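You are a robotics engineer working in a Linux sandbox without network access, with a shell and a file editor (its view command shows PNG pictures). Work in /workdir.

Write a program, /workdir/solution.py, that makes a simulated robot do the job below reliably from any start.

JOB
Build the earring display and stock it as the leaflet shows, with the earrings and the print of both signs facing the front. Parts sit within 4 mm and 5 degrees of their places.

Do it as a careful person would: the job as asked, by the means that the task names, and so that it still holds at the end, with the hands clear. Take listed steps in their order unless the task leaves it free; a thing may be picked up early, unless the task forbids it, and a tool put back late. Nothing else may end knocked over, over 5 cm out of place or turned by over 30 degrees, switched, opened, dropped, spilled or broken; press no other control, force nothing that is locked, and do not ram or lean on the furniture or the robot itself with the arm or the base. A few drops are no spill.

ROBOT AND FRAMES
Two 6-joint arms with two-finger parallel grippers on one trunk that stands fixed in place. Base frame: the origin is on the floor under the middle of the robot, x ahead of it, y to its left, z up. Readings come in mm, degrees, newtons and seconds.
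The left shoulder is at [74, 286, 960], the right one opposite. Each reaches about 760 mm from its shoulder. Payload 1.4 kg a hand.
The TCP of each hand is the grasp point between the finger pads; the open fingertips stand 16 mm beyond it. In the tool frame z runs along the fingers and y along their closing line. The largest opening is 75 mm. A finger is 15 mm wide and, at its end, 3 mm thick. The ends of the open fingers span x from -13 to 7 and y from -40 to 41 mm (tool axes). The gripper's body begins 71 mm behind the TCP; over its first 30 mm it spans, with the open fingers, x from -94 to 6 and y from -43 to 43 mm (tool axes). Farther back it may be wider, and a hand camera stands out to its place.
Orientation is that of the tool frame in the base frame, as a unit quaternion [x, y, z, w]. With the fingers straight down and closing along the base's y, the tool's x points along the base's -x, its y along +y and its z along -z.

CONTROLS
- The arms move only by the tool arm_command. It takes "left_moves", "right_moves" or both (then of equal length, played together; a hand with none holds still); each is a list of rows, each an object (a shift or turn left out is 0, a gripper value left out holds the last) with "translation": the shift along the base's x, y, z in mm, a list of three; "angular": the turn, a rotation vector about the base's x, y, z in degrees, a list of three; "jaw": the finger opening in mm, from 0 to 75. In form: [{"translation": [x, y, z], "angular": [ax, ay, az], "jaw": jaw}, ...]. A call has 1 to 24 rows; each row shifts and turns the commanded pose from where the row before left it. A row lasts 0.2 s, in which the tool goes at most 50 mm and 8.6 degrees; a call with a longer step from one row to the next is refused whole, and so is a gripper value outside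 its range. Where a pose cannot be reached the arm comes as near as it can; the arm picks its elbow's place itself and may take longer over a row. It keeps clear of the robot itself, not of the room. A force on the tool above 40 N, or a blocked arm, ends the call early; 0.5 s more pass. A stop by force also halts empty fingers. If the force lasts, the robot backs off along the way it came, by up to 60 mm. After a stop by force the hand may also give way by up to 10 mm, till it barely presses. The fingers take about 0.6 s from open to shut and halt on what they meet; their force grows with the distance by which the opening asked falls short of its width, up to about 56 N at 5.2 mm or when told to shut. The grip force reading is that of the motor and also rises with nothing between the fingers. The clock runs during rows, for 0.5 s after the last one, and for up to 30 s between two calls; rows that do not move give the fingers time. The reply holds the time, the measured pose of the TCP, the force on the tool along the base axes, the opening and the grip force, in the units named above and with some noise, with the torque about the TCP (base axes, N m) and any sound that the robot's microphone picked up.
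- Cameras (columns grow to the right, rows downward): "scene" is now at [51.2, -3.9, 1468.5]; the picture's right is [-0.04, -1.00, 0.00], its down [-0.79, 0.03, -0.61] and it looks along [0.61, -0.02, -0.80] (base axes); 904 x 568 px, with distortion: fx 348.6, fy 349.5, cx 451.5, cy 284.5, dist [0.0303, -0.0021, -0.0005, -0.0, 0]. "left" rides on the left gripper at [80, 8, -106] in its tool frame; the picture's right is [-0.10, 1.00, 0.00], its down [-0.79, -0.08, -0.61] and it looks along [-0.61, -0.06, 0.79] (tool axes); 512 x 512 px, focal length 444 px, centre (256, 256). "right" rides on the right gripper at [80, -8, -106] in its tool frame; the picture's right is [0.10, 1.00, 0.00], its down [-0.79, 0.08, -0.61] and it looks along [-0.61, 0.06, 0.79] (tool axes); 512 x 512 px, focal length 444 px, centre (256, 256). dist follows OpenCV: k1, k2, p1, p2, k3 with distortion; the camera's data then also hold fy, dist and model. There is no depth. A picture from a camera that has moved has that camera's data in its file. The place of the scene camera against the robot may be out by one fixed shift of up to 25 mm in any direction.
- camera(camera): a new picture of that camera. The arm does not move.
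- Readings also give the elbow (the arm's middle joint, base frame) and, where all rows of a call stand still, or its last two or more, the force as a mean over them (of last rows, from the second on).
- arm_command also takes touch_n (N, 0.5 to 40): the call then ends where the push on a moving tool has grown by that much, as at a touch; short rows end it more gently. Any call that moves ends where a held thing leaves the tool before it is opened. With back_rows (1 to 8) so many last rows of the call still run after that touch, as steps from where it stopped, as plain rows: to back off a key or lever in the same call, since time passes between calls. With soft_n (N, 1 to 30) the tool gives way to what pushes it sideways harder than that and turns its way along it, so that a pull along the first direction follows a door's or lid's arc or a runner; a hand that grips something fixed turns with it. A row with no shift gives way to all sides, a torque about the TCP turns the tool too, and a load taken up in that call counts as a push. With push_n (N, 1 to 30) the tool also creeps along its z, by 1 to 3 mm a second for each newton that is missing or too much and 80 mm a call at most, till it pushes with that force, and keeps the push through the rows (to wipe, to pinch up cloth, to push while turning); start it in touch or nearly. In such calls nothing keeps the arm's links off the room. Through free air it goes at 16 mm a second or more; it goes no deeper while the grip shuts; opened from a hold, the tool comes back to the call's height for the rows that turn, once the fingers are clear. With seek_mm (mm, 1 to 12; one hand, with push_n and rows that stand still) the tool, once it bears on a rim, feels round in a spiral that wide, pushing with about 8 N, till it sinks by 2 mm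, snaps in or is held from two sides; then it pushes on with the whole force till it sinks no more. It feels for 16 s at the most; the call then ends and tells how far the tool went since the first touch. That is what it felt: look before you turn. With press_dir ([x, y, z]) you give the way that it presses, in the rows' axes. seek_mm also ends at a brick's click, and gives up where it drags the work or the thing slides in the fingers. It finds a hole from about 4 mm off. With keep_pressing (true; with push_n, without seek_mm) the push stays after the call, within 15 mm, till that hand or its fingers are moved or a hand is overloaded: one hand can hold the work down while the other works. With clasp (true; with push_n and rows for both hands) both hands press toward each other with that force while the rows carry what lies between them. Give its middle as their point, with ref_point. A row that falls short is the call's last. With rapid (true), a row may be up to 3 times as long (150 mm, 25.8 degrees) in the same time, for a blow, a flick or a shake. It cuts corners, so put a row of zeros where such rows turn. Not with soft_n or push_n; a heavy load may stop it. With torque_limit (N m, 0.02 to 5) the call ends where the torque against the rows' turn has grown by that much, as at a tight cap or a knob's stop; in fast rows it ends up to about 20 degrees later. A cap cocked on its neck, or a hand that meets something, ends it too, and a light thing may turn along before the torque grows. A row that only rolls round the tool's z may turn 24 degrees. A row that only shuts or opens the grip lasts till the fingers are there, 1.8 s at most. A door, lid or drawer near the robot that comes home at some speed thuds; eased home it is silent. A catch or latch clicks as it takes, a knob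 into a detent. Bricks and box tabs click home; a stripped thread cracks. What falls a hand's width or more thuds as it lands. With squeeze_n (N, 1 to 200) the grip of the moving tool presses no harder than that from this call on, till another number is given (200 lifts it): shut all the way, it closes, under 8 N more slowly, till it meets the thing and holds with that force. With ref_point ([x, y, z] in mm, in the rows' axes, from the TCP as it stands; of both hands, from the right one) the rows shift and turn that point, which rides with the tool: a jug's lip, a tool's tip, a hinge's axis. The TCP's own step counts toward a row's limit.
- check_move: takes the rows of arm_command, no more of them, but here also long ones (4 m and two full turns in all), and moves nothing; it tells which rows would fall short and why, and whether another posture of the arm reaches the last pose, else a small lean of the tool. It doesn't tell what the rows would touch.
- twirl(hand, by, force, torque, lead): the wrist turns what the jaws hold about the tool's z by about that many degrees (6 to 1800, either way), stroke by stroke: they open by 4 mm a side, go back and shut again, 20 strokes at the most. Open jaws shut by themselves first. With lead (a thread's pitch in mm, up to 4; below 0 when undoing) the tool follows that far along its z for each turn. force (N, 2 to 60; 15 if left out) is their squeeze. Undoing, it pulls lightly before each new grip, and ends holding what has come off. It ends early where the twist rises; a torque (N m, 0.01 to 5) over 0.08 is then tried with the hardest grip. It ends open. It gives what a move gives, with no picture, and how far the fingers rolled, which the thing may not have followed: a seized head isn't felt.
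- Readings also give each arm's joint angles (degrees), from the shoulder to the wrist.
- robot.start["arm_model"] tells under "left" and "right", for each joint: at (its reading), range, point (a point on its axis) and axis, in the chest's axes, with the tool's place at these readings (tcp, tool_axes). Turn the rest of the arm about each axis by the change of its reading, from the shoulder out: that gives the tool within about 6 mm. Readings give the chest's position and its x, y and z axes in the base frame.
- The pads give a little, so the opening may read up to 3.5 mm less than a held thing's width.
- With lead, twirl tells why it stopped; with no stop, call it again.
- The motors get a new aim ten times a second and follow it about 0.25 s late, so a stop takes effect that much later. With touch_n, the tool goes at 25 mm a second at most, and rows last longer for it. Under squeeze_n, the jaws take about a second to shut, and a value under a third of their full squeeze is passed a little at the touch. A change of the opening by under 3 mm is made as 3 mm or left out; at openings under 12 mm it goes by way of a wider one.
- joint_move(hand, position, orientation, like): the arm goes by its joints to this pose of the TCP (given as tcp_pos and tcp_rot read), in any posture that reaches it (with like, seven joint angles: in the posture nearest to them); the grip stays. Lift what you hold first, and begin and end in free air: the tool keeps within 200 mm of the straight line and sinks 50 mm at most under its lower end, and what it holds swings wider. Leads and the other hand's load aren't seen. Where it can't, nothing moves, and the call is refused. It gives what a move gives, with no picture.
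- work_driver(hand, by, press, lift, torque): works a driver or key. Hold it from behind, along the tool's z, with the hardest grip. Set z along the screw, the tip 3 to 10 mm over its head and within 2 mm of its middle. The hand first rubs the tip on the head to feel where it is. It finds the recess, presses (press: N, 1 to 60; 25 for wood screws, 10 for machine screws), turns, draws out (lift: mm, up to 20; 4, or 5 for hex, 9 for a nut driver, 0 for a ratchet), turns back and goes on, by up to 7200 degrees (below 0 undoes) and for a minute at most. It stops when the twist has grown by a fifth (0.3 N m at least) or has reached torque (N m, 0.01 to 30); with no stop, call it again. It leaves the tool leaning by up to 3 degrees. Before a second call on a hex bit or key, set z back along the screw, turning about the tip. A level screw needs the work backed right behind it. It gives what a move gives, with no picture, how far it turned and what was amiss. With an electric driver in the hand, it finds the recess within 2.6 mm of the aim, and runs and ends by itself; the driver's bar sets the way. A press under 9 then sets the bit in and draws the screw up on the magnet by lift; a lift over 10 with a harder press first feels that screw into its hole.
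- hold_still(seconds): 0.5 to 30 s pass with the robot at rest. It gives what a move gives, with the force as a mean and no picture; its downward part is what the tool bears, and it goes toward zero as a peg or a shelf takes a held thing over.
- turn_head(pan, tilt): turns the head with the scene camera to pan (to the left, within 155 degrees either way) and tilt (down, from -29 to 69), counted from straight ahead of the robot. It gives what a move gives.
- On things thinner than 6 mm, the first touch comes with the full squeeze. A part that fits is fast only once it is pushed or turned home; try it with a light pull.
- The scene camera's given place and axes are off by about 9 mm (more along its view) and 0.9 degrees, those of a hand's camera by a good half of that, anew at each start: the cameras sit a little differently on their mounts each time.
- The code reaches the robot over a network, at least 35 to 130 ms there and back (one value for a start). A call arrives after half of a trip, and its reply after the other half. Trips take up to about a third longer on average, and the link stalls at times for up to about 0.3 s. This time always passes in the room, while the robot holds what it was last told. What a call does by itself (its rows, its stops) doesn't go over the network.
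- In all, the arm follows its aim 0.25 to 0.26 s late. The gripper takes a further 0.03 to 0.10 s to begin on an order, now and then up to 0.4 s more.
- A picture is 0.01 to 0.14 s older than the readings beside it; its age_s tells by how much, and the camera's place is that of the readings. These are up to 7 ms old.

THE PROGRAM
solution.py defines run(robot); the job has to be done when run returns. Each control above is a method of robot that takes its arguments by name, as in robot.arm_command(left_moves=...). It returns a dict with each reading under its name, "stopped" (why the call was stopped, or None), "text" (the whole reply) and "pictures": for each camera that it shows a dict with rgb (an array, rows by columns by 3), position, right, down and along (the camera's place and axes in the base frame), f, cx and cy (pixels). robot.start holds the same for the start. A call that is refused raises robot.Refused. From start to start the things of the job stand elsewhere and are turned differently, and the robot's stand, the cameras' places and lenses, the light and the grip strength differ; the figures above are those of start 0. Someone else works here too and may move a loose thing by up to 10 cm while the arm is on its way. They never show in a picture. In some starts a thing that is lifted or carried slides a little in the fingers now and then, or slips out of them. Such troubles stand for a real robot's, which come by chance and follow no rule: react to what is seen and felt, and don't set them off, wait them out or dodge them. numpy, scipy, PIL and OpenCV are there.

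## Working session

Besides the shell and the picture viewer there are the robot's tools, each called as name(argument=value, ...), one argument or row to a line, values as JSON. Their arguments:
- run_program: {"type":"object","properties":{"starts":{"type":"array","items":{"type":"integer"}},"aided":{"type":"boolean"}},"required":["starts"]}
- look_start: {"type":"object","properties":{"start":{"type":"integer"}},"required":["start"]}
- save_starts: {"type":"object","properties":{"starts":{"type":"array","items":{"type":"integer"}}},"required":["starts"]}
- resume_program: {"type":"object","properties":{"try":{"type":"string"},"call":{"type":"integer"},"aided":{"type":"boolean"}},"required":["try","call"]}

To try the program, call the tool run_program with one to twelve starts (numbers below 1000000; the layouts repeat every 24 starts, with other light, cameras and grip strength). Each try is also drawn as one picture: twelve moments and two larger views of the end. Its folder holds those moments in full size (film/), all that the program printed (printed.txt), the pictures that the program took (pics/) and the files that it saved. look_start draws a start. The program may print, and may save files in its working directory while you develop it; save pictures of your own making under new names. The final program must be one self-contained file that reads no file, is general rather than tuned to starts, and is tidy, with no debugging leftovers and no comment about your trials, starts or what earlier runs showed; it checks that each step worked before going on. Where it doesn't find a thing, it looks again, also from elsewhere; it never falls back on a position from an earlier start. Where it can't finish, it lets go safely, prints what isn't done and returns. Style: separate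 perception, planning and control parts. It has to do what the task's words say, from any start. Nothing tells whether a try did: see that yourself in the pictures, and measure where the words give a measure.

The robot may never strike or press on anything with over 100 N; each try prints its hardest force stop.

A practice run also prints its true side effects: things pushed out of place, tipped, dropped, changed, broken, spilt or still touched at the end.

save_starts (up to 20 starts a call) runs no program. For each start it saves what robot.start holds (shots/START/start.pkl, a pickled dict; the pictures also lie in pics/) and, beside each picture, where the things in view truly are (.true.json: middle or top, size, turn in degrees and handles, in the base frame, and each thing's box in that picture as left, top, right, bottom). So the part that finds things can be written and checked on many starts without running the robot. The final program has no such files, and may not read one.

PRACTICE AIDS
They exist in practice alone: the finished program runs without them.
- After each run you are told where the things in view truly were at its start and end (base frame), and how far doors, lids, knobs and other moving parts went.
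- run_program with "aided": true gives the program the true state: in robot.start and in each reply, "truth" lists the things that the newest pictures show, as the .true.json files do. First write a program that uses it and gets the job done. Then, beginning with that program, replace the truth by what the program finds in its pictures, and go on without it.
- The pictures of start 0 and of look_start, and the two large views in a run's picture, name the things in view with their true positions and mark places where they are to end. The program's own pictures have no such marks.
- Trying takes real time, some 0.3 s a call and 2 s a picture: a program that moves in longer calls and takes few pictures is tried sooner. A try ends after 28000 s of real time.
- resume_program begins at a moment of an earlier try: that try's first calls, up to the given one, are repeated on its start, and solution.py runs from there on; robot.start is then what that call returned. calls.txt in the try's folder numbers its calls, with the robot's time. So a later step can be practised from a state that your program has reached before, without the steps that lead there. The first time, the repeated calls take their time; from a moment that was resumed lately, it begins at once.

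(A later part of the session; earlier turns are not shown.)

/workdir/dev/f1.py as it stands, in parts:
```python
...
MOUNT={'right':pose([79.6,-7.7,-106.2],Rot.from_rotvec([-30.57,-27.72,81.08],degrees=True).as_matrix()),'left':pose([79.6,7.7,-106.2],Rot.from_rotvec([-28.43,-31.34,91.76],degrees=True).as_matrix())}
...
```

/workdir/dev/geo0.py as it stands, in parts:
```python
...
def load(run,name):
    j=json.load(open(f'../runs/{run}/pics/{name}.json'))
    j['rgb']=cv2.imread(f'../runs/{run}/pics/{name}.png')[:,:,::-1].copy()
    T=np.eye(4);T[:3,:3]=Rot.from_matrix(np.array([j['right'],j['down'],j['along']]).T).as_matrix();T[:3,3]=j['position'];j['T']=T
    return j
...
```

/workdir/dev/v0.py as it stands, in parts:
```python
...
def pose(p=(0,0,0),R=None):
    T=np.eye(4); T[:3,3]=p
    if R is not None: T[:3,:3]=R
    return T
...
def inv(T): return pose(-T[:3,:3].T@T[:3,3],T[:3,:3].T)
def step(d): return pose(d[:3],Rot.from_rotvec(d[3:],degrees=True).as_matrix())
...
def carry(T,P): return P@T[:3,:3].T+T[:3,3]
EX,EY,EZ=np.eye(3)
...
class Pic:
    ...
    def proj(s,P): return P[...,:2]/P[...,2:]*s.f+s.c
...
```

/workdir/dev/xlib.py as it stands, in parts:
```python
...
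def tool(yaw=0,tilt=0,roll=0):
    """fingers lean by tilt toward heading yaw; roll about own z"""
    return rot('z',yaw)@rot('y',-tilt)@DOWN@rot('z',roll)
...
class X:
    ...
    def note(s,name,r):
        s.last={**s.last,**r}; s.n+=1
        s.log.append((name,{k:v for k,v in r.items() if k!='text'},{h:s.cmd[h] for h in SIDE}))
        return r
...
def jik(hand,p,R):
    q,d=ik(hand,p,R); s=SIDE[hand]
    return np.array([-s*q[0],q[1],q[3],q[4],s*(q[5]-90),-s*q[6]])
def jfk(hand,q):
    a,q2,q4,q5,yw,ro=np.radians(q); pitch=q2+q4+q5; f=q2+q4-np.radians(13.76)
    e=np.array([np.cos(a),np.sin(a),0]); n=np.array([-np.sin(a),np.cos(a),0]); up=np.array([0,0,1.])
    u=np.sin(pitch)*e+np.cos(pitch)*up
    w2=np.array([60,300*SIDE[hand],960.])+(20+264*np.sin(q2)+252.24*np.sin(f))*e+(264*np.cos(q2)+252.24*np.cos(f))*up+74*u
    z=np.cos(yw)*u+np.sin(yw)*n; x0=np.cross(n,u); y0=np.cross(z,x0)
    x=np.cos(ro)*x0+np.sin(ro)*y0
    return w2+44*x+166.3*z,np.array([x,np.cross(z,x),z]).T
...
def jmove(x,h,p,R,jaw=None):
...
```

View /tmp/s.png

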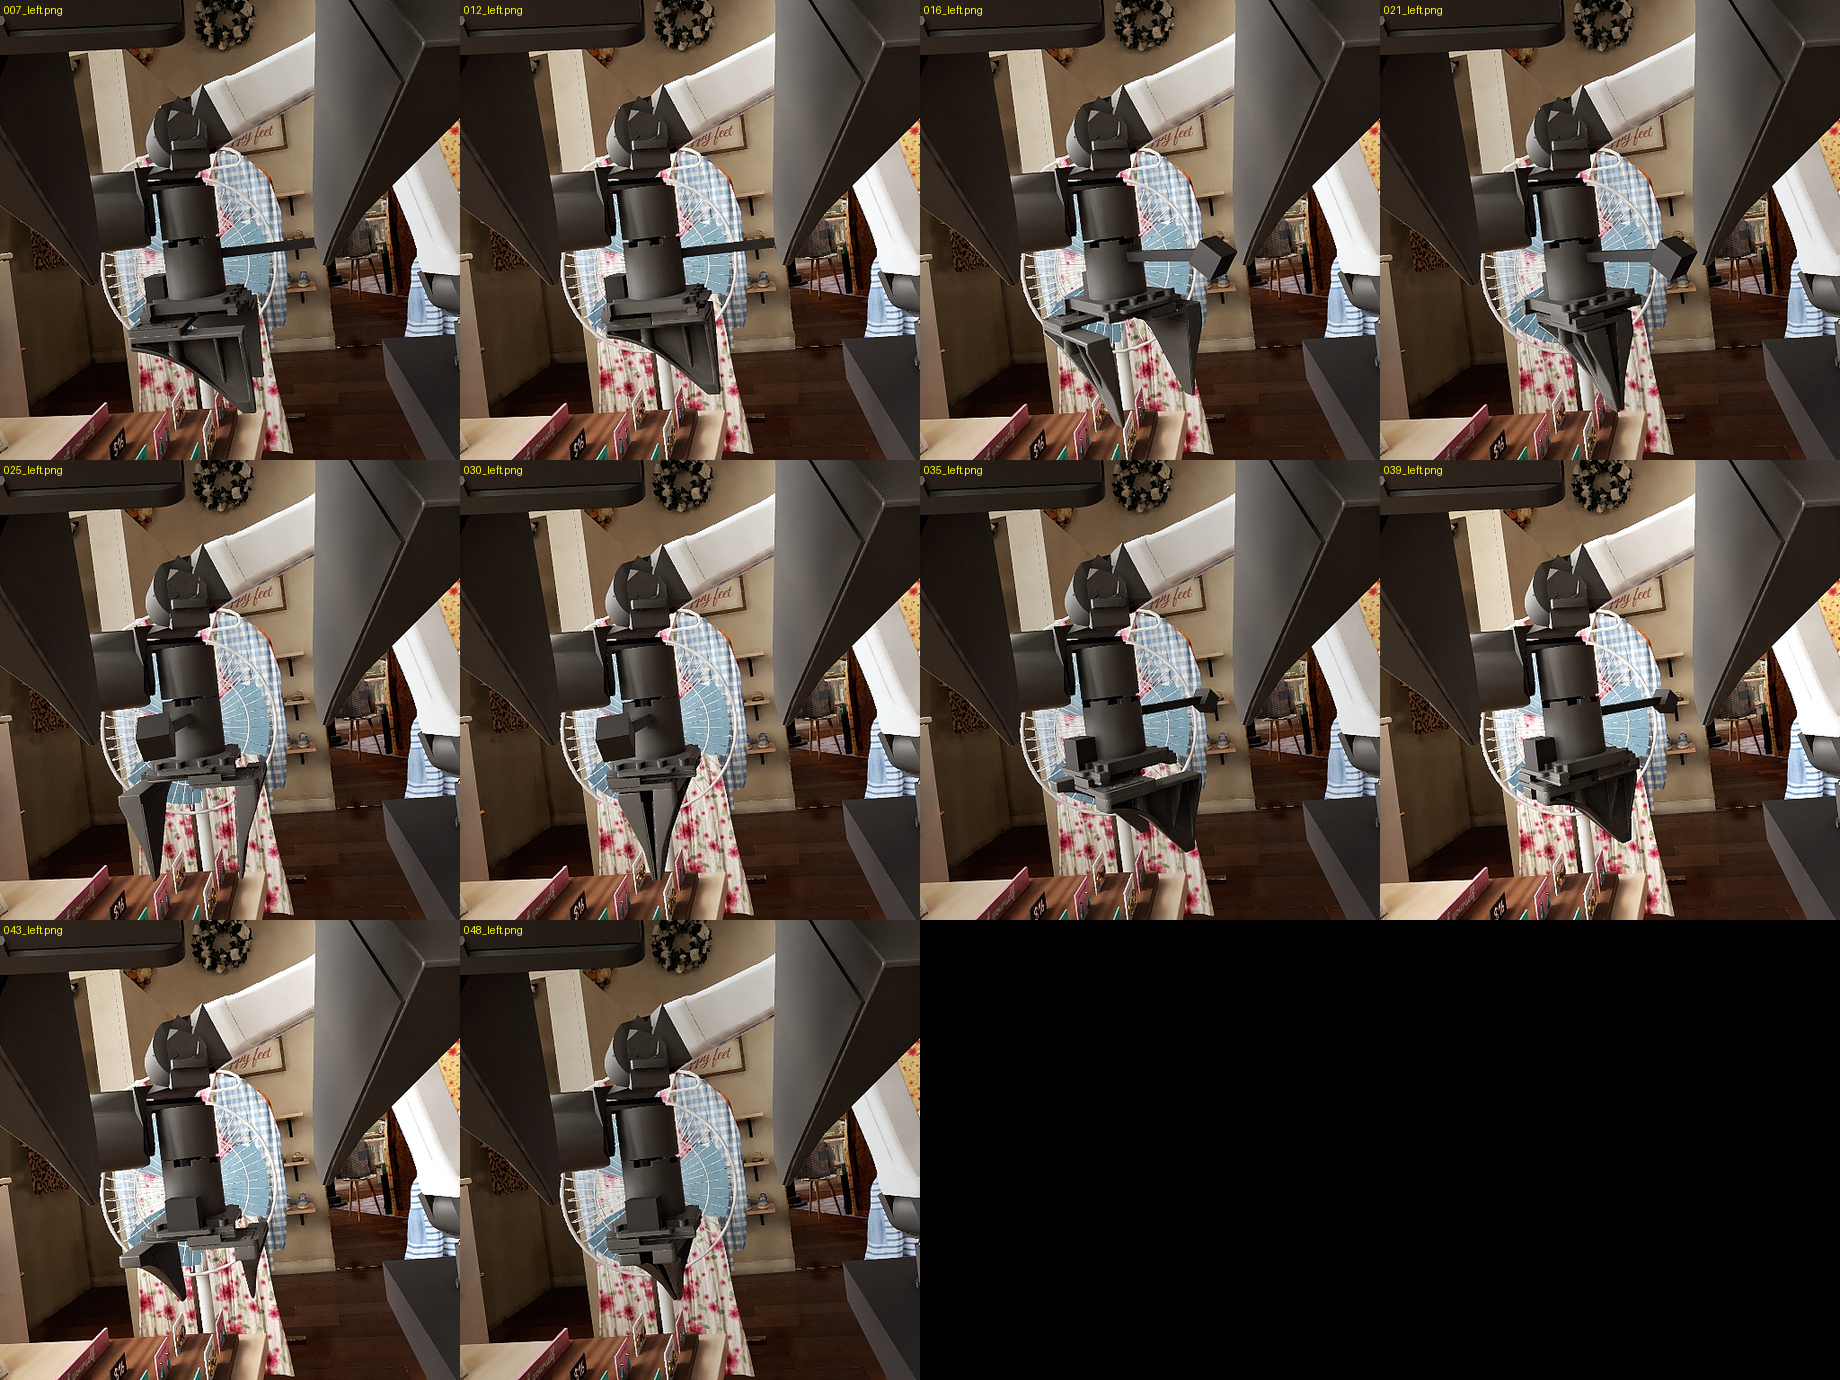

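```bash
cd /workdir/dev; cat > g0.py <<'E'
from v0 import *
from xlib import jik,jfk
from f1 import MOUNT
import itertools
from scipy.spatial import ConvexHull
L=pickle.load(open('../runs/007_start17/log.pkl','rb')); last={}; ims=[]
box=lambda *a:np.array(list(itertools.product(*a)),float)
def cyl(c,u,r,a,b):
    v=np.cross(u,[.3,.5,.8]); v/=np.linalg.norm(v); w=np.cross(u,v); t=np.arange(16)*np.pi/8
    return np.array([c+u*k+r*(np.cos(s)*v+np.sin(s)*w) for k in (a,b) for s in t])
def parts(T,o,q):
    P=[]
    for s in (-1,1):
        f=np.array([[6.5,0,16],[6.5,3,16],[-6,0,15],[-6,3,15],[6.5,0,-13],[6.5,7.5,-13],[-31,0,-13],[-31,4,-13]]); P.append((f+[0,o/2,0])*[1,s,1])
        f=np.array([[6.5,0,-13],[6.5,7.5,-13],[-31,0,-13],[-31,4,-13],[6.5,0,-55],[6.5,26,-55],[-92,0,-52],[-92,26,-52]]); P.append((f+[0,o/2,0])*[1,s,1])
        P.append((box((-94,7),(0,30),(-68,-52))+[0,o/2,0])*[1,s,1])
    P.append(box((-84,-4),(-43,43),(-90,-66)))
    P.append(cyl(np.array([-44,0,0.]),EZ,29,-88,-198))
    P.append(box((-98,-70),(-15,15),(-115,-88)))
    P.append(carry(MOUNT['right'],box((-16,16),(-16,16),(-30,0))))
    P.append(box((-20,85),(-6,6),(-135,-125)))
    P=[carry(T,p) for p in P]
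    a=np.radians(q[0]); pitch=np.radians(q[1:4].sum()); e=np.array([np.cos(a),np.sin(a),0]); n=np.cross(EZ,e); u=np.sin(pitch)*e+np.cos(pitch)*EZ; x0=np.cross(n,u)
    w2=carry(T,np.array([-44,0,-166.3])); w=w2-74*u
    P.append(cyl(w2,x0,30,-35,-95)); P.append(cyl(w,n,32,-35,35))
    return P
k=0
for n,r,c in L:
    last.update(r)
    if n.startswith('pic:left'):
        k+=1
        if k not in (1,3,4,7,9,13): continue
        pic=Pic(r['pictures']['left']); T=pose(last['right_tcp_pos'],Rot.from_quat(last['right_tcp_rot']).as_matrix()); q=jik('right',T[:3,3],T[:3,:3])
        import sys
        C=pic.T@step(np.array([float(v) for v in sys.argv[1:7]])); D=np.array([float(v) for v in sys.argv[7:10]])
        im=cv2.resize((255*(pic.rgb/255.)**.6).astype(np.uint8),None,fx=2.5,fy=2.5,interpolation=cv2.INTER_CUBIC)
        for p in parts(T,last['right_opening'],q):
            W=np.array([370,-130,1050.]); p=(p-W)@step(np.r_[0,0,0,D])[:3,:3].T+W
            uv=(pic.proj(carry(inv(C),p))+.5)*2.5-.5; cv2.polylines(im,[cv2.convexHull(uv.astype(np.int32))],True,(255,255,0),1)
        ims.append(im[::-1,::-1][200:1200,220:900])
cv2.imwrite('/tmp/s.png',np.vstack([np.hstack(ims[:3]),np.hstack(ims[3:])])[:,:,::-1])
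E
python3 g0.py 0 0 0 0 0 0 0 0 0
```

```text
(no output)
```

View /tmp/s.png

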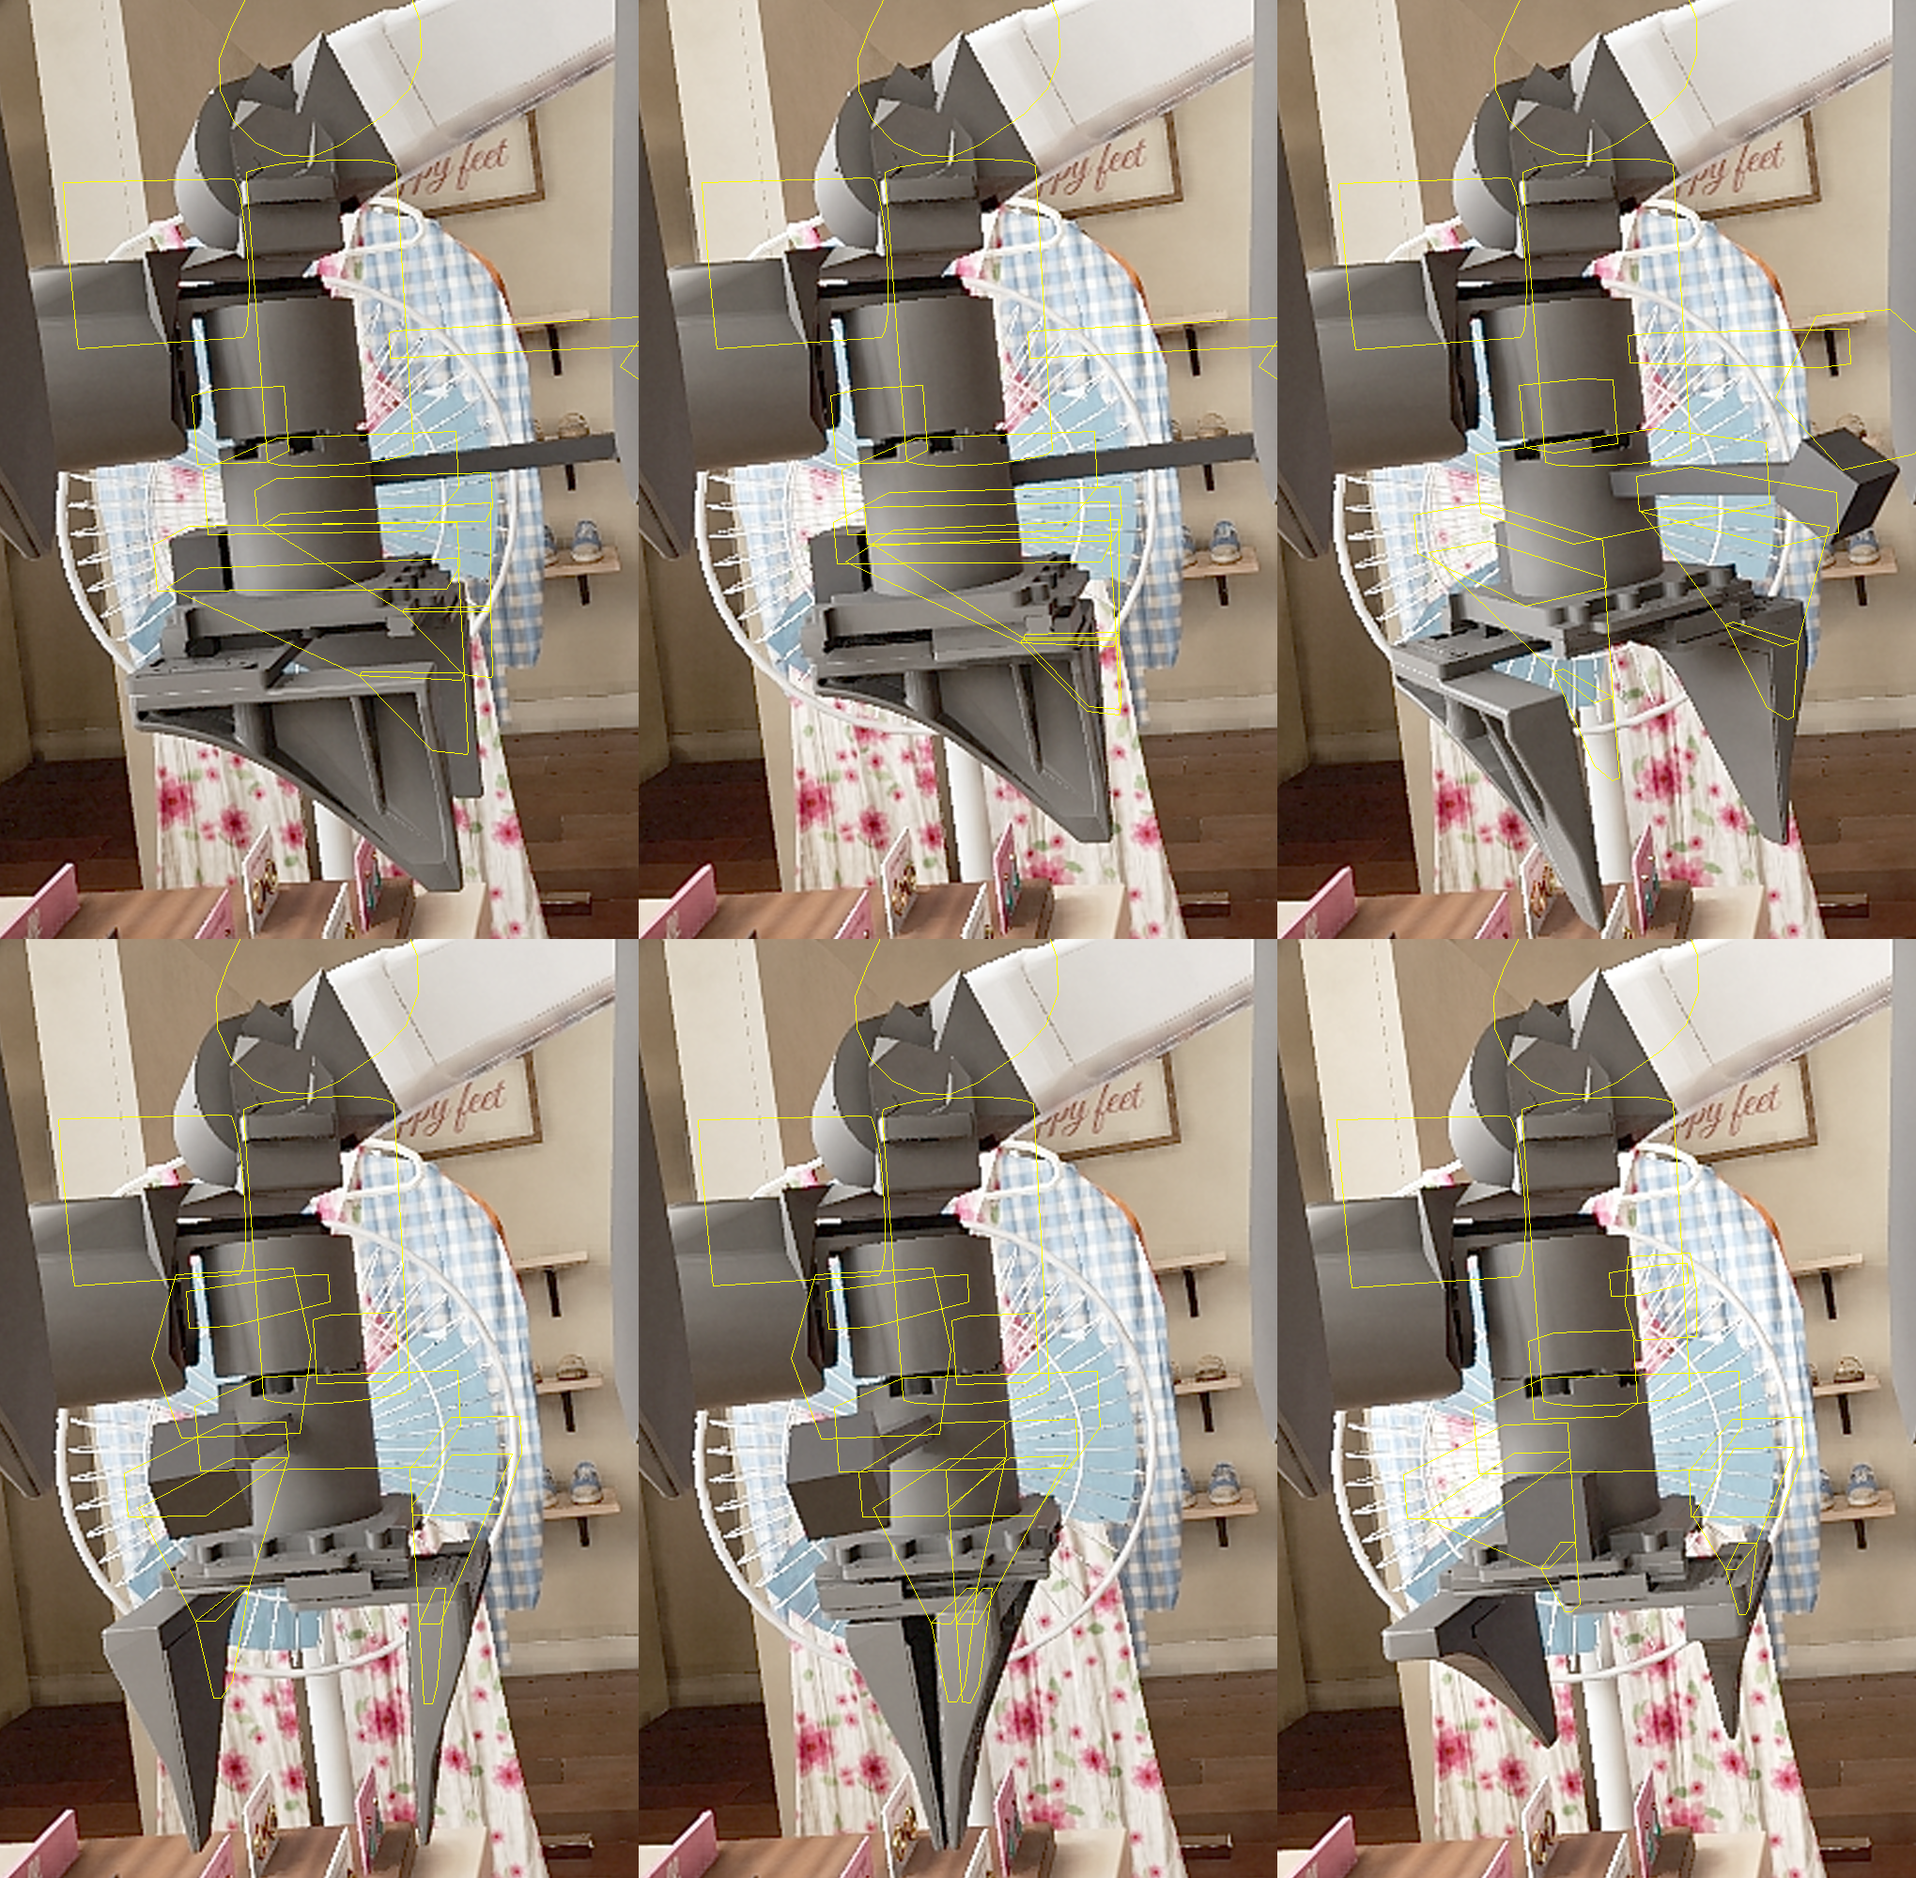

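```bash
cd /workdir/dev; python3 g0.py 0 0 14 -6.6 -1.5 0 0 0 0
```

```text
(no output)
```

View /tmp/s.png

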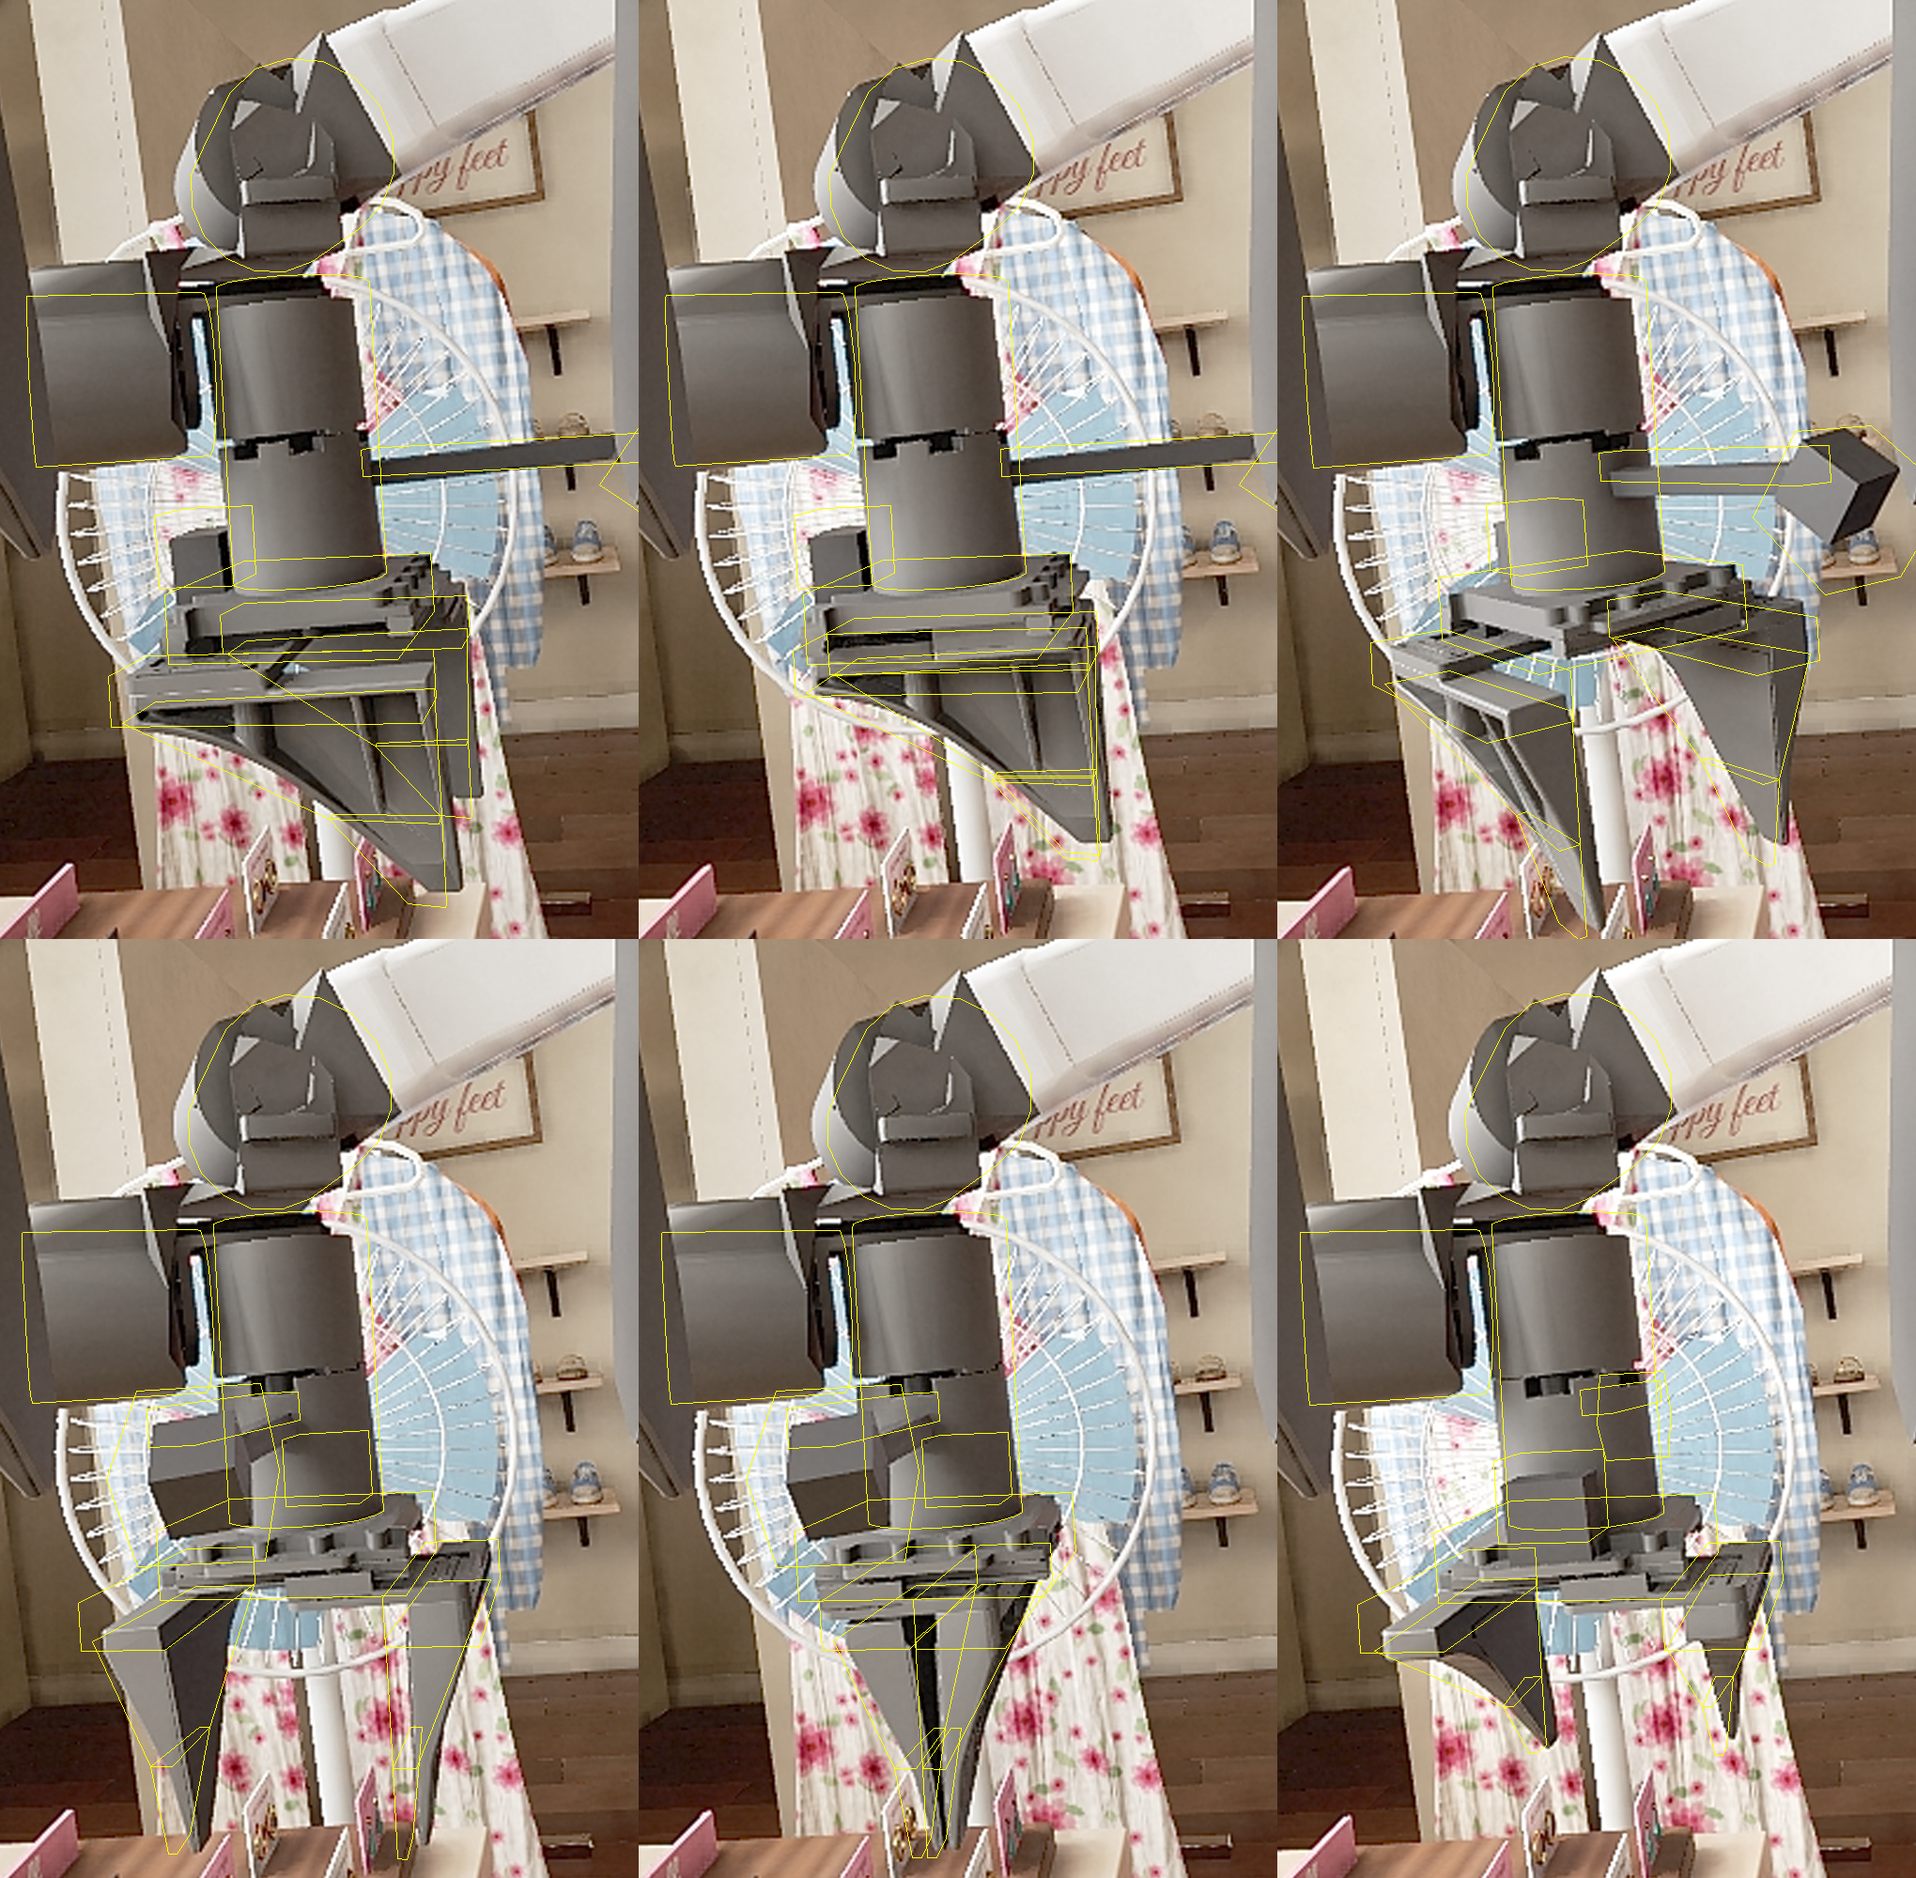

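```bash
cd /workdir/dev; cat > k1.py <<'E'
from v0 import *
from xlib import jik,jfk
def jacw(h,q):
    p,R=jfk(h,q); J=[]
    for d in np.eye(6):
        p2,R2=jfk(h,q+d*1e-3); J.append(np.r_[(p2-p)*1e-3,Rot.from_matrix(R2@R.T).as_rotvec()]/np.radians(1e-3))
    return np.array(J).T
for st in (19,4,15):
  L=pickle.load(open(f'../runs/006_start{st}/log.pkl','rb'))
  if st==19: print({k:v for k,v in L[3][1].items() if k not in('truth','pictures')}, {k:v for k,v in L[5][1].items() if k not in('truth','pictures')})
  for h in ('right','left'):
    X=[];Y=[]
    for n,r,c in L:
        if n=='jmove':
            q=jik(h,np.array(r[h+'_tcp_pos']),Rot.from_quat(r[h+'_tcp_rot']).as_matrix()); qc=jik(h,*c[h])
            X.append(qc-q); Y.append(-jacw(h,q).T@np.r_[r[h+'_force'],r[h+'_torque']])
    X,Y=np.array(X),np.array(Y); f=[np.polyfit(X[:,j],Y[:,j],1) for j in range(6)]
    print(st,h,'K Nm/rad',np.array([a[0] for a in f])*57.3,'zero at',np.array([-a[1]/a[0] for a in f]),'res',np.array([np.std(Y[:,j]-np.polyval(f[j],X[:,j])) for j in range(6)]))
    print('   band',np.percentile(X,10,axis=0),np.percentile(X,90,axis=0))
E
python3 k1.py
cat > e5.py <<'E'
def run(robot):
    x=X(robot); h='right'
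    jmove(x,'left',np.array([250,400,1000.]),tool(0,10))
    jmove(x,h,np.array([440,-80,900.]),tool(0,0,80)); q0=jik(h,*x.cmd[h]); out=[]
    def go(Q,tag):
        P=[x.cmd[h]]+[jfk(h,q) for q in Q]
        rows=[{'translation':(b[0]-a[0]).tolist(),'angular':Rot.from_matrix(b[1]@a[1].T).as_rotvec(degrees=True).tolist()} for a,b in zip(P,P[1:])]
        x.cmd[h]=P[-1]; r=x.note(tag,robot.arm_command(right_moves=rows)); out.append((tag,Q[-1]-q0,jik(h,*x.pose(h))-q0,r['time']))
    sg=np.array([1,1,-1,1,1,1.])
    for s in (1,-1):
        go([q0-s*sg*2,q0-s*sg*2],'pre'); go([q0-s*sg,q0,q0],'pre')
        for k in range(20): go([q0+s*sg*.05*(k+1)],'ramp%d'%s)
    rng=np.random.default_rng(0)
    for n in (2,5,12):
        for k in range(6):
            t=q0+rng.normal(0,.3,6); go([t-sg*2,t-sg*2]+[t-sg*2*(1-(i+1)/n) for i in range(n)],'appr%d'%n)
    band=np.array([.35,.87,.72,.57,.12,.5])
    for n,m in ((10,1),(20,1),(10,2)):
        for k in range(6):
            t=q0+rng.normal(0,.3,6); go([t+(-1)**i*band*(2.2-1.6*i/n) for i in range(n) for _ in range(m)]+[t],'dith%d_%d'%(n,m))
    for k in range(3):
        go([q0+sg*(k+1),q0+sg*(k+1)],'creep')
        for i in range(3): go([q0+sg*(k+1)]*3,'creep')
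    pickle.dump(out,open('micro.pkl','wb'))
E
cat xlib.py e5.py > ../solution.py
```

```text
{'stopped': None, 'taken': ''} {'stopped': None, 'taken': ''}
19 right K Nm/rad [ 17.94 -41.37  81.96 -31.46   0.03   4.57] zero at [ 0.03 -0.23  0.02 -0.18 12.99 -0.11] res [0.17 0.32 0.79 0.63 0.09 0.08]
   band [-0.39 -0.56 -0.27 -0.45 -0.31 -0.52] [0.32 0.44 0.49 0.17 0.41 0.53]
19 left K Nm/rad [ 24.52 -28.64  92.39 -74.75  -4.69   6.63] zero at [ 0.26 -0.14 -0.07  0.   -0.42  0.53] res [0.26 0.23 0.49 0.57 0.09 0.09]
   band [-0.09 -0.87 -0.61 -0.59 -0.78 -0.52] [0.47 0.87 0.65 0.35 0.32 0.9 ]
4 right K Nm/rad [ -5.32 -30.59  80.65 -48.35  -0.51   8.49] zero at [-1.16 -0.09  0.06 -0.06 -4.19 -0.32] res [0.14 0.22 0.41 0.5  0.07 0.08]
   band [-0.3  -0.7  -0.57 -0.48 -0.46 -0.79] [0.16 0.65 0.66 0.52 0.49 0.45]
4 left K Nm/rad [ 42.82 -31.76  64.12 -64.37  -2.15   2.68] zero at [ 0.21 -0.15 -0.59  0.23 -0.37  0.04] res [0.21 0.21 0.73 0.64 0.13 0.09]
   band [-0.21 -0.56 -1.02 -0.33 -0.52 -0.5 ] [0.3  0.83 0.26 0.67 0.39 0.8 ]
15 right K Nm/rad [ 17.17 -27.94  80.32   6.08  -0.22  13.89] zero at [-0.12 -0.45  0.06 -1.55 -1.01 -0.18] res [0.24 0.29 0.86 0.76 0.14 0.1 ]
   band [-0.33 -0.93 -0.18 -0.37 -0.42 -0.52] [0.11 0.43 0.73 0.1  0.5  0.37]
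15 left K Nm/rad [  15.89  -25.61   89.1  -103.32    0.03    3.59] zero at [ 0.36  0.01 -0.57  0.22 31.76  0.34] res [0.15 0.31 0.46 0.36 0.11 0.07]
   band [-0.17 -0.77 -1.12 -0.21 -0.72 -0.29] [0.63 1.09 0.2  0.57 0.33 0.72]
```

run_program(
  starts=[17,4],
  aided=true,
)

```text
start 17: the program crashed; ended at 79 s after 65 calls; force stops 0; side effects: none; picture: runs/008_start17/film.png
truly, at the start (base frame, mm): display base middle [644.0, 19.0, 750.0], turned -173.0 degrees; stepped side middle [771.0, 293.0, 851.0], turned -85.0 degrees; stepped side middle [779.0, 213.0, 851.0], turned -85.0 degrees; display shelf middle [429.0, 273.0, 746.0], turned 82.0 degrees; display shelf middle [544.0, 294.0, 746.0], turned -95.0 degrees; display shelf middle [439.0, -33.0, 746.0], turned 111.0 degrees; pink earring card middle [499.0, -290.0, 774.0], turned -88.0 degrees; teal earring card middle [425.0, -206.0, 774.0], turned -88.0 degrees; white earring card middle [502.0, -377.0, 774.0], turned -88.0 degrees; pink earring card middle [432.0, -380.0, 774.0], turned -88.0 degrees; teal earring card middle [495.0, -203.0, 774.0], turned -88.0 degrees; white earring card middle [429.0, -293.0, 774.0], turned -88.0 degrees; header sign middle [640.0, -284.0, 766.0], turned -88.0 degrees; price sign middle [570.0, -287.0, 765.0], turned -88.0 degrees; floor fan vanes middle [537.0, -666.0, 990.0], turned to 0.0 degrees (shut 0.0, open 180.0); candle lid middle [500.0, 535.0, 748.0], turned -90.0 degrees
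truly, at the end (base frame, mm): display base middle [644.0, 19.0, 750.0], turned -173.0 degrees; stepped side middle [771.0, 293.0, 851.0], turned -85.0 degrees; stepped side middle [779.0, 213.0, 851.0], turned -85.0 degrees; display shelf middle [429.0, 273.0, 746.0], turned 82.0 degrees; display shelf middle [544.0, 294.0, 746.0], turned -95.0 degrees; display shelf middle [439.0, -33.0, 746.0], turned 111.0 degrees; pink earring card middle [499.0, -290.0, 774.0], turned -88.0 degrees; teal earring card middle [425.0, -206.0, 774.0], turned -88.0 degrees; white earring card middle [502.0, -377.0, 774.0], turned -88.0 degrees; pink earring card middle [432.0, -380.0, 774.0], turned -88.0 degrees; teal earring card middle [495.0, -203.0, 774.0], turned -88.0 degrees; white earring card middle [429.0, -293.0, 774.0], turned -88.0 degrees; header sign middle [640.0, -284.0, 766.0], turned -88.0 degrees; price sign middle [570.0, -287.0, 765.0], turned -88.0 degrees; card rest middle [535.0, -289.0, 749.0], turned -88.0 degrees; candle lid middle [500.0, 535.0, 748.0], turned -90.0 degrees
truly, parts that move: floor fan vanes turns from 0 (shut) to 180 (open) degrees: 0 at the start, 0 to 0 on the way, 0 at the end
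Traceback (most recent call last):
  File "solution.py", line 115, in run
    t=q0+rng.normal(0,.3,6); go([t+(-1)**i*band*(2.2-1.6*i/n) for i in range(n) for _ in range(m)]+[t],'dith%d_%d'%(n,m))
                             ~~^^^^^^^^^^^^^^^^^^^^^^^^^^^^^^^^^^^^^^^^^^^^^^^^^^^^^^^^^^^^^^^^^^^^^^^^^^^^^^^^^^^^^^^^^^
  File "solution.py", line 103, in go
    x.cmd[h]=P[-1]; r=x.note(tag,robot.arm_command(right_moves=rows)); out.append((tag,Q[-1]-q0,jik(h,*x.pose(h))-q0,r['time']))
                                 ~~~~~~~~~~~~~~~~~^^^^^^^^^^^^^^^^^^
Refused: row 2 steps farther than a row can; nothing moved

start 4: the program crashed; ended at 81 s after 65 calls; force stops 0; side effects: none; picture: runs/008_start4/film.png
truly, at the start (base frame, mm): display base middle [550.0, -24.0, 750.0], turned -92.0 degrees; stepped side middle [619.0, 245.0, 851.0], turned -82.0 degrees; stepped side middle [630.0, 165.0, 851.0], turned -82.0 degrees; display shelf middle [376.0, 219.0, 746.0], turned -101.0 degrees; display shelf middle [495.0, 230.0, 746.0], turned -93.0 degrees; display shelf middle [385.0, -39.0, 746.0], turned -91.0 degrees; pink earring card middle [526.0, -326.0, 774.0], turned -78.0 degrees; teal earring card middle [440.0, -255.0, 774.0], turned -78.0 degrees; white earring card middle [543.0, -412.0, 774.0], turned -78.0 degrees; pink earring card middle [475.0, -426.0, 774.0], turned -78.0 degrees; teal earring card middle [508.0, -241.0, 774.0], turned -78.0 degrees; white earring card middle [457.0, -341.0, 774.0], turned -78.0 degrees; header sign middle [665.0, -298.0, 766.0], turned -78.0 degrees; price sign middle [596.0, -312.0, 765.0], turned -78.0 degrees; card rest middle [562.0, -319.0, 749.0], turned -78.0 degrees; floor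 fan vanes middle [487.0, -716.0, 990.0], turned to 0.0 degrees (shut 0.0, open 180.0)
truly, at the end (base frame, mm): display base middle [550.0, -24.0, 750.0], turned -92.0 degrees; stepped side middle [619.0, 245.0, 851.0], turned -82.0 degrees; stepped side middle [630.0, 165.0, 851.0], turned -82.0 degrees; display shelf middle [376.0, 219.0, 746.0], turned -101.0 degrees; display shelf middle [495.0, 230.0, 746.0], turned -93.0 degrees; display shelf middle [385.0, -39.0, 746.0], turned -91.0 degrees; pink earring card middle [526.0, -326.0, 774.0], turned -78.0 degrees; teal earring card middle [440.0, -255.0, 774.0], turned -78.0 degrees; white earring card middle [543.0, -412.0, 774.0], turned -78.0 degrees; pink earring card middle [475.0, -426.0, 774.0], turned -78.0 degrees; teal earring card middle [508.0, -241.0, 774.0], turned -78.0 degrees; white earring card middle [457.0, -341.0, 774.0], turned -78.0 degrees; header sign middle [665.0, -298.0, 766.0], turned -78.0 degrees; price sign middle [596.0, -312.0, 765.0], turned -78.0 degrees; card rest middle [562.0, -319.0, 749.0], turned -78.0 degrees; candle lid middle [450.0, 485.0, 748.0], turned -90.0 degrees
truly, parts that move: floor fan vanes turns from 0 (shut) to 180 (open) degrees: 0 at the start, 0 to 0 on the way, 0 at the end
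Traceback (most recent call last):
  File "solution.py", line 115, in run
    t=q0+rng.normal(0,.3,6); go([t+(-1)**i*band*(2.2-1.6*i/n) for i in range(n) for _ in range(m)]+[t],'dith%d_%d'%(n,m))
                             ~~^^^^^^^^^^^^^^^^^^^^^^^^^^^^^^^^^^^^^^^^^^^^^^^^^^^^^^^^^^^^^^^^^^^^^^^^^^^^^^^^^^^^^^^^^^
  File "solution.py", line 103, in go
    x.cmd[h]=P[-1]; r=x.note(tag,robot.arm_command(right_moves=rows)); out.append((tag,Q[-1]-q0,jik(h,*x.pose(h))-q0,r['time']))
                                 ~~~~~~~~~~~~~~~~~^^^^^^^^^^^^^^^^^^
Refused: row 2 steps farther than a row can; nothing moved
```

```bash
cd /workdir/dev; sed -i 's/(2.2-1.6\*i\/n)/(1.7-1.1*i\/n)/; s/-q0,r\[.time.\]))/-q0,r,x.cmd[h]))/' e5.py; cat xlib.py e5.py > ../solution.py; python3 - <<'E'
import pickle
L=pickle.load(open('/workdir/runs/006_start19/log.pkl','rb'))
print({k:v for k,v in L[1][1].items() if k not in('truth','pictures')})
for n,r,c in L:
    if n.startswith('pic:right'): print({k:v for k,v in r['pictures']['right'].items() if k!='rgb'}); break
E
```

```text
{'stopped': None, 'time': 6.0, 'left_tcp_pos': [200.7, 480.5, 1000.0], 'left_tcp_rot': [-0.345, 0.935, 0.033, 0.077], 'left_force': [1.1, 0.6, 0.9], 'left_torque': [0.0, 0.04, 0.01], 'left_opening': 75.1, 'left_gripper_force': 0.0, 'left_joint angles': [-51.0, -8.6, 0.0, 107.1, 72.0, 88.7, -10.4], 'left_elbow': [48.0, 285.2, 1221.1], 'right_tcp_pos': [260.2, -332.4, 1000.4], 'right_tcp_rot': [-0.002, 0.997, -0.002, 0.083], 'right_force': [1.9, -0.9, 1.5], 'right_torque': [0.02, 0.04, 0.07], 'right_opening': 75.1, 'right_gripper_force': 0.1, 'right_joint angles': [-8.4, -14.1, 0.0, 111.3, 73.4, 88.8, -8.5], 'right_elbow': [16.1, -293.9, 1216.0], "right joints allow a turn about the tool's z of": [140.0, -120.0], 'chest position':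 [0.2, -0.0, 960.0], 'chest axes': [[1.0, 0.0, 0.0], [0.0, 1.0, 0.0], [0.0, 0.0, 1.0]], 'head pan, tilt': [-2.9, 57.2]}
{'position': array([249.2, -58. , 956.4]), 'right': array([0.1062, 0.9789, 0.1744]), 'down': array([ 0.5962, -0.2031,  0.7767]), 'along': array([ 0.7958,  0.0216, -0.6051]), 'f': 444.4, 'cx': 256.0, 'cy': 256.0, 'age_s': 0.026}
```

run_program(
  starts=[17],
  aided=true,
)

```text
start 17: the program ran to its end; ended at 166 s after 94 calls; force stops 0; side effects: none; picture: runs/009_start17/film.png
truly, at the start (base frame, mm): display base middle [644.0, 19.0, 750.0], turned -173.0 degrees; stepped side middle [771.0, 293.0, 851.0], turned -85.0 degrees; stepped side middle [779.0, 213.0, 851.0], turned -85.0 degrees; display shelf middle [429.0, 273.0, 746.0], turned 82.0 degrees; display shelf middle [544.0, 294.0, 746.0], turned -95.0 degrees; display shelf middle [439.0, -33.0, 746.0], turned 111.0 degrees; pink earring card middle [499.0, -290.0, 774.0], turned -88.0 degrees; teal earring card middle [425.0, -206.0, 774.0], turned -88.0 degrees; white earring card middle [502.0, -377.0, 774.0], turned -88.0 degrees; pink earring card middle [432.0, -380.0, 774.0], turned -88.0 degrees; teal earring card middle [495.0, -203.0, 774.0], turned -88.0 degrees; white earring card middle [429.0, -293.0, 774.0], turned -88.0 degrees; header sign middle [640.0, -284.0, 766.0], turned -88.0 degrees; price sign middle [570.0, -287.0, 765.0], turned -88.0 degrees; floor fan vanes middle [537.0, -666.0, 990.0], turned to 0.0 degrees (shut 0.0, open 180.0); candle lid middle [500.0, 535.0, 748.0], turned -90.0 degrees
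truly, at the end (base frame, mm): display base middle [644.0, 19.0, 750.0], turned -173.0 degrees; stepped side middle [771.0, 293.0, 851.0], turned -85.0 degrees; stepped side middle [779.0, 213.0, 851.0], turned -85.0 degrees; display shelf middle [429.0, 273.0, 746.0], turned 82.0 degrees; display shelf middle [544.0, 294.0, 746.0], turned -95.0 degrees; display shelf middle [439.0, -33.0, 746.0], turned 111.0 degrees; pink earring card middle [499.0, -290.0, 774.0], turned -88.0 degrees; teal earring card middle [425.0, -206.0, 774.0], turned -88.0 degrees; white earring card middle [502.0, -377.0, 774.0], turned -88.0 degrees; pink earring card middle [432.0, -380.0, 774.0], turned -88.0 degrees; teal earring card middle [495.0, -203.0, 774.0], turned -88.0 degrees; white earring card middle [429.0, -293.0, 774.0], turned -88.0 degrees; header sign middle [640.0, -284.0, 766.0], turned -88.0 degrees; price sign middle [570.0, -287.0, 765.0], turned -88.0 degrees; card rest middle [535.0, -289.0, 749.0], turned -88.0 degrees; candle lid middle [500.0, 535.0, 748.0], turned -90.0 degrees
truly, parts that move: floor fan vanes turns from 0 (shut) to 180 (open) degrees: 0 at the start, 0 to 0 on the way, 0 at the end
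```

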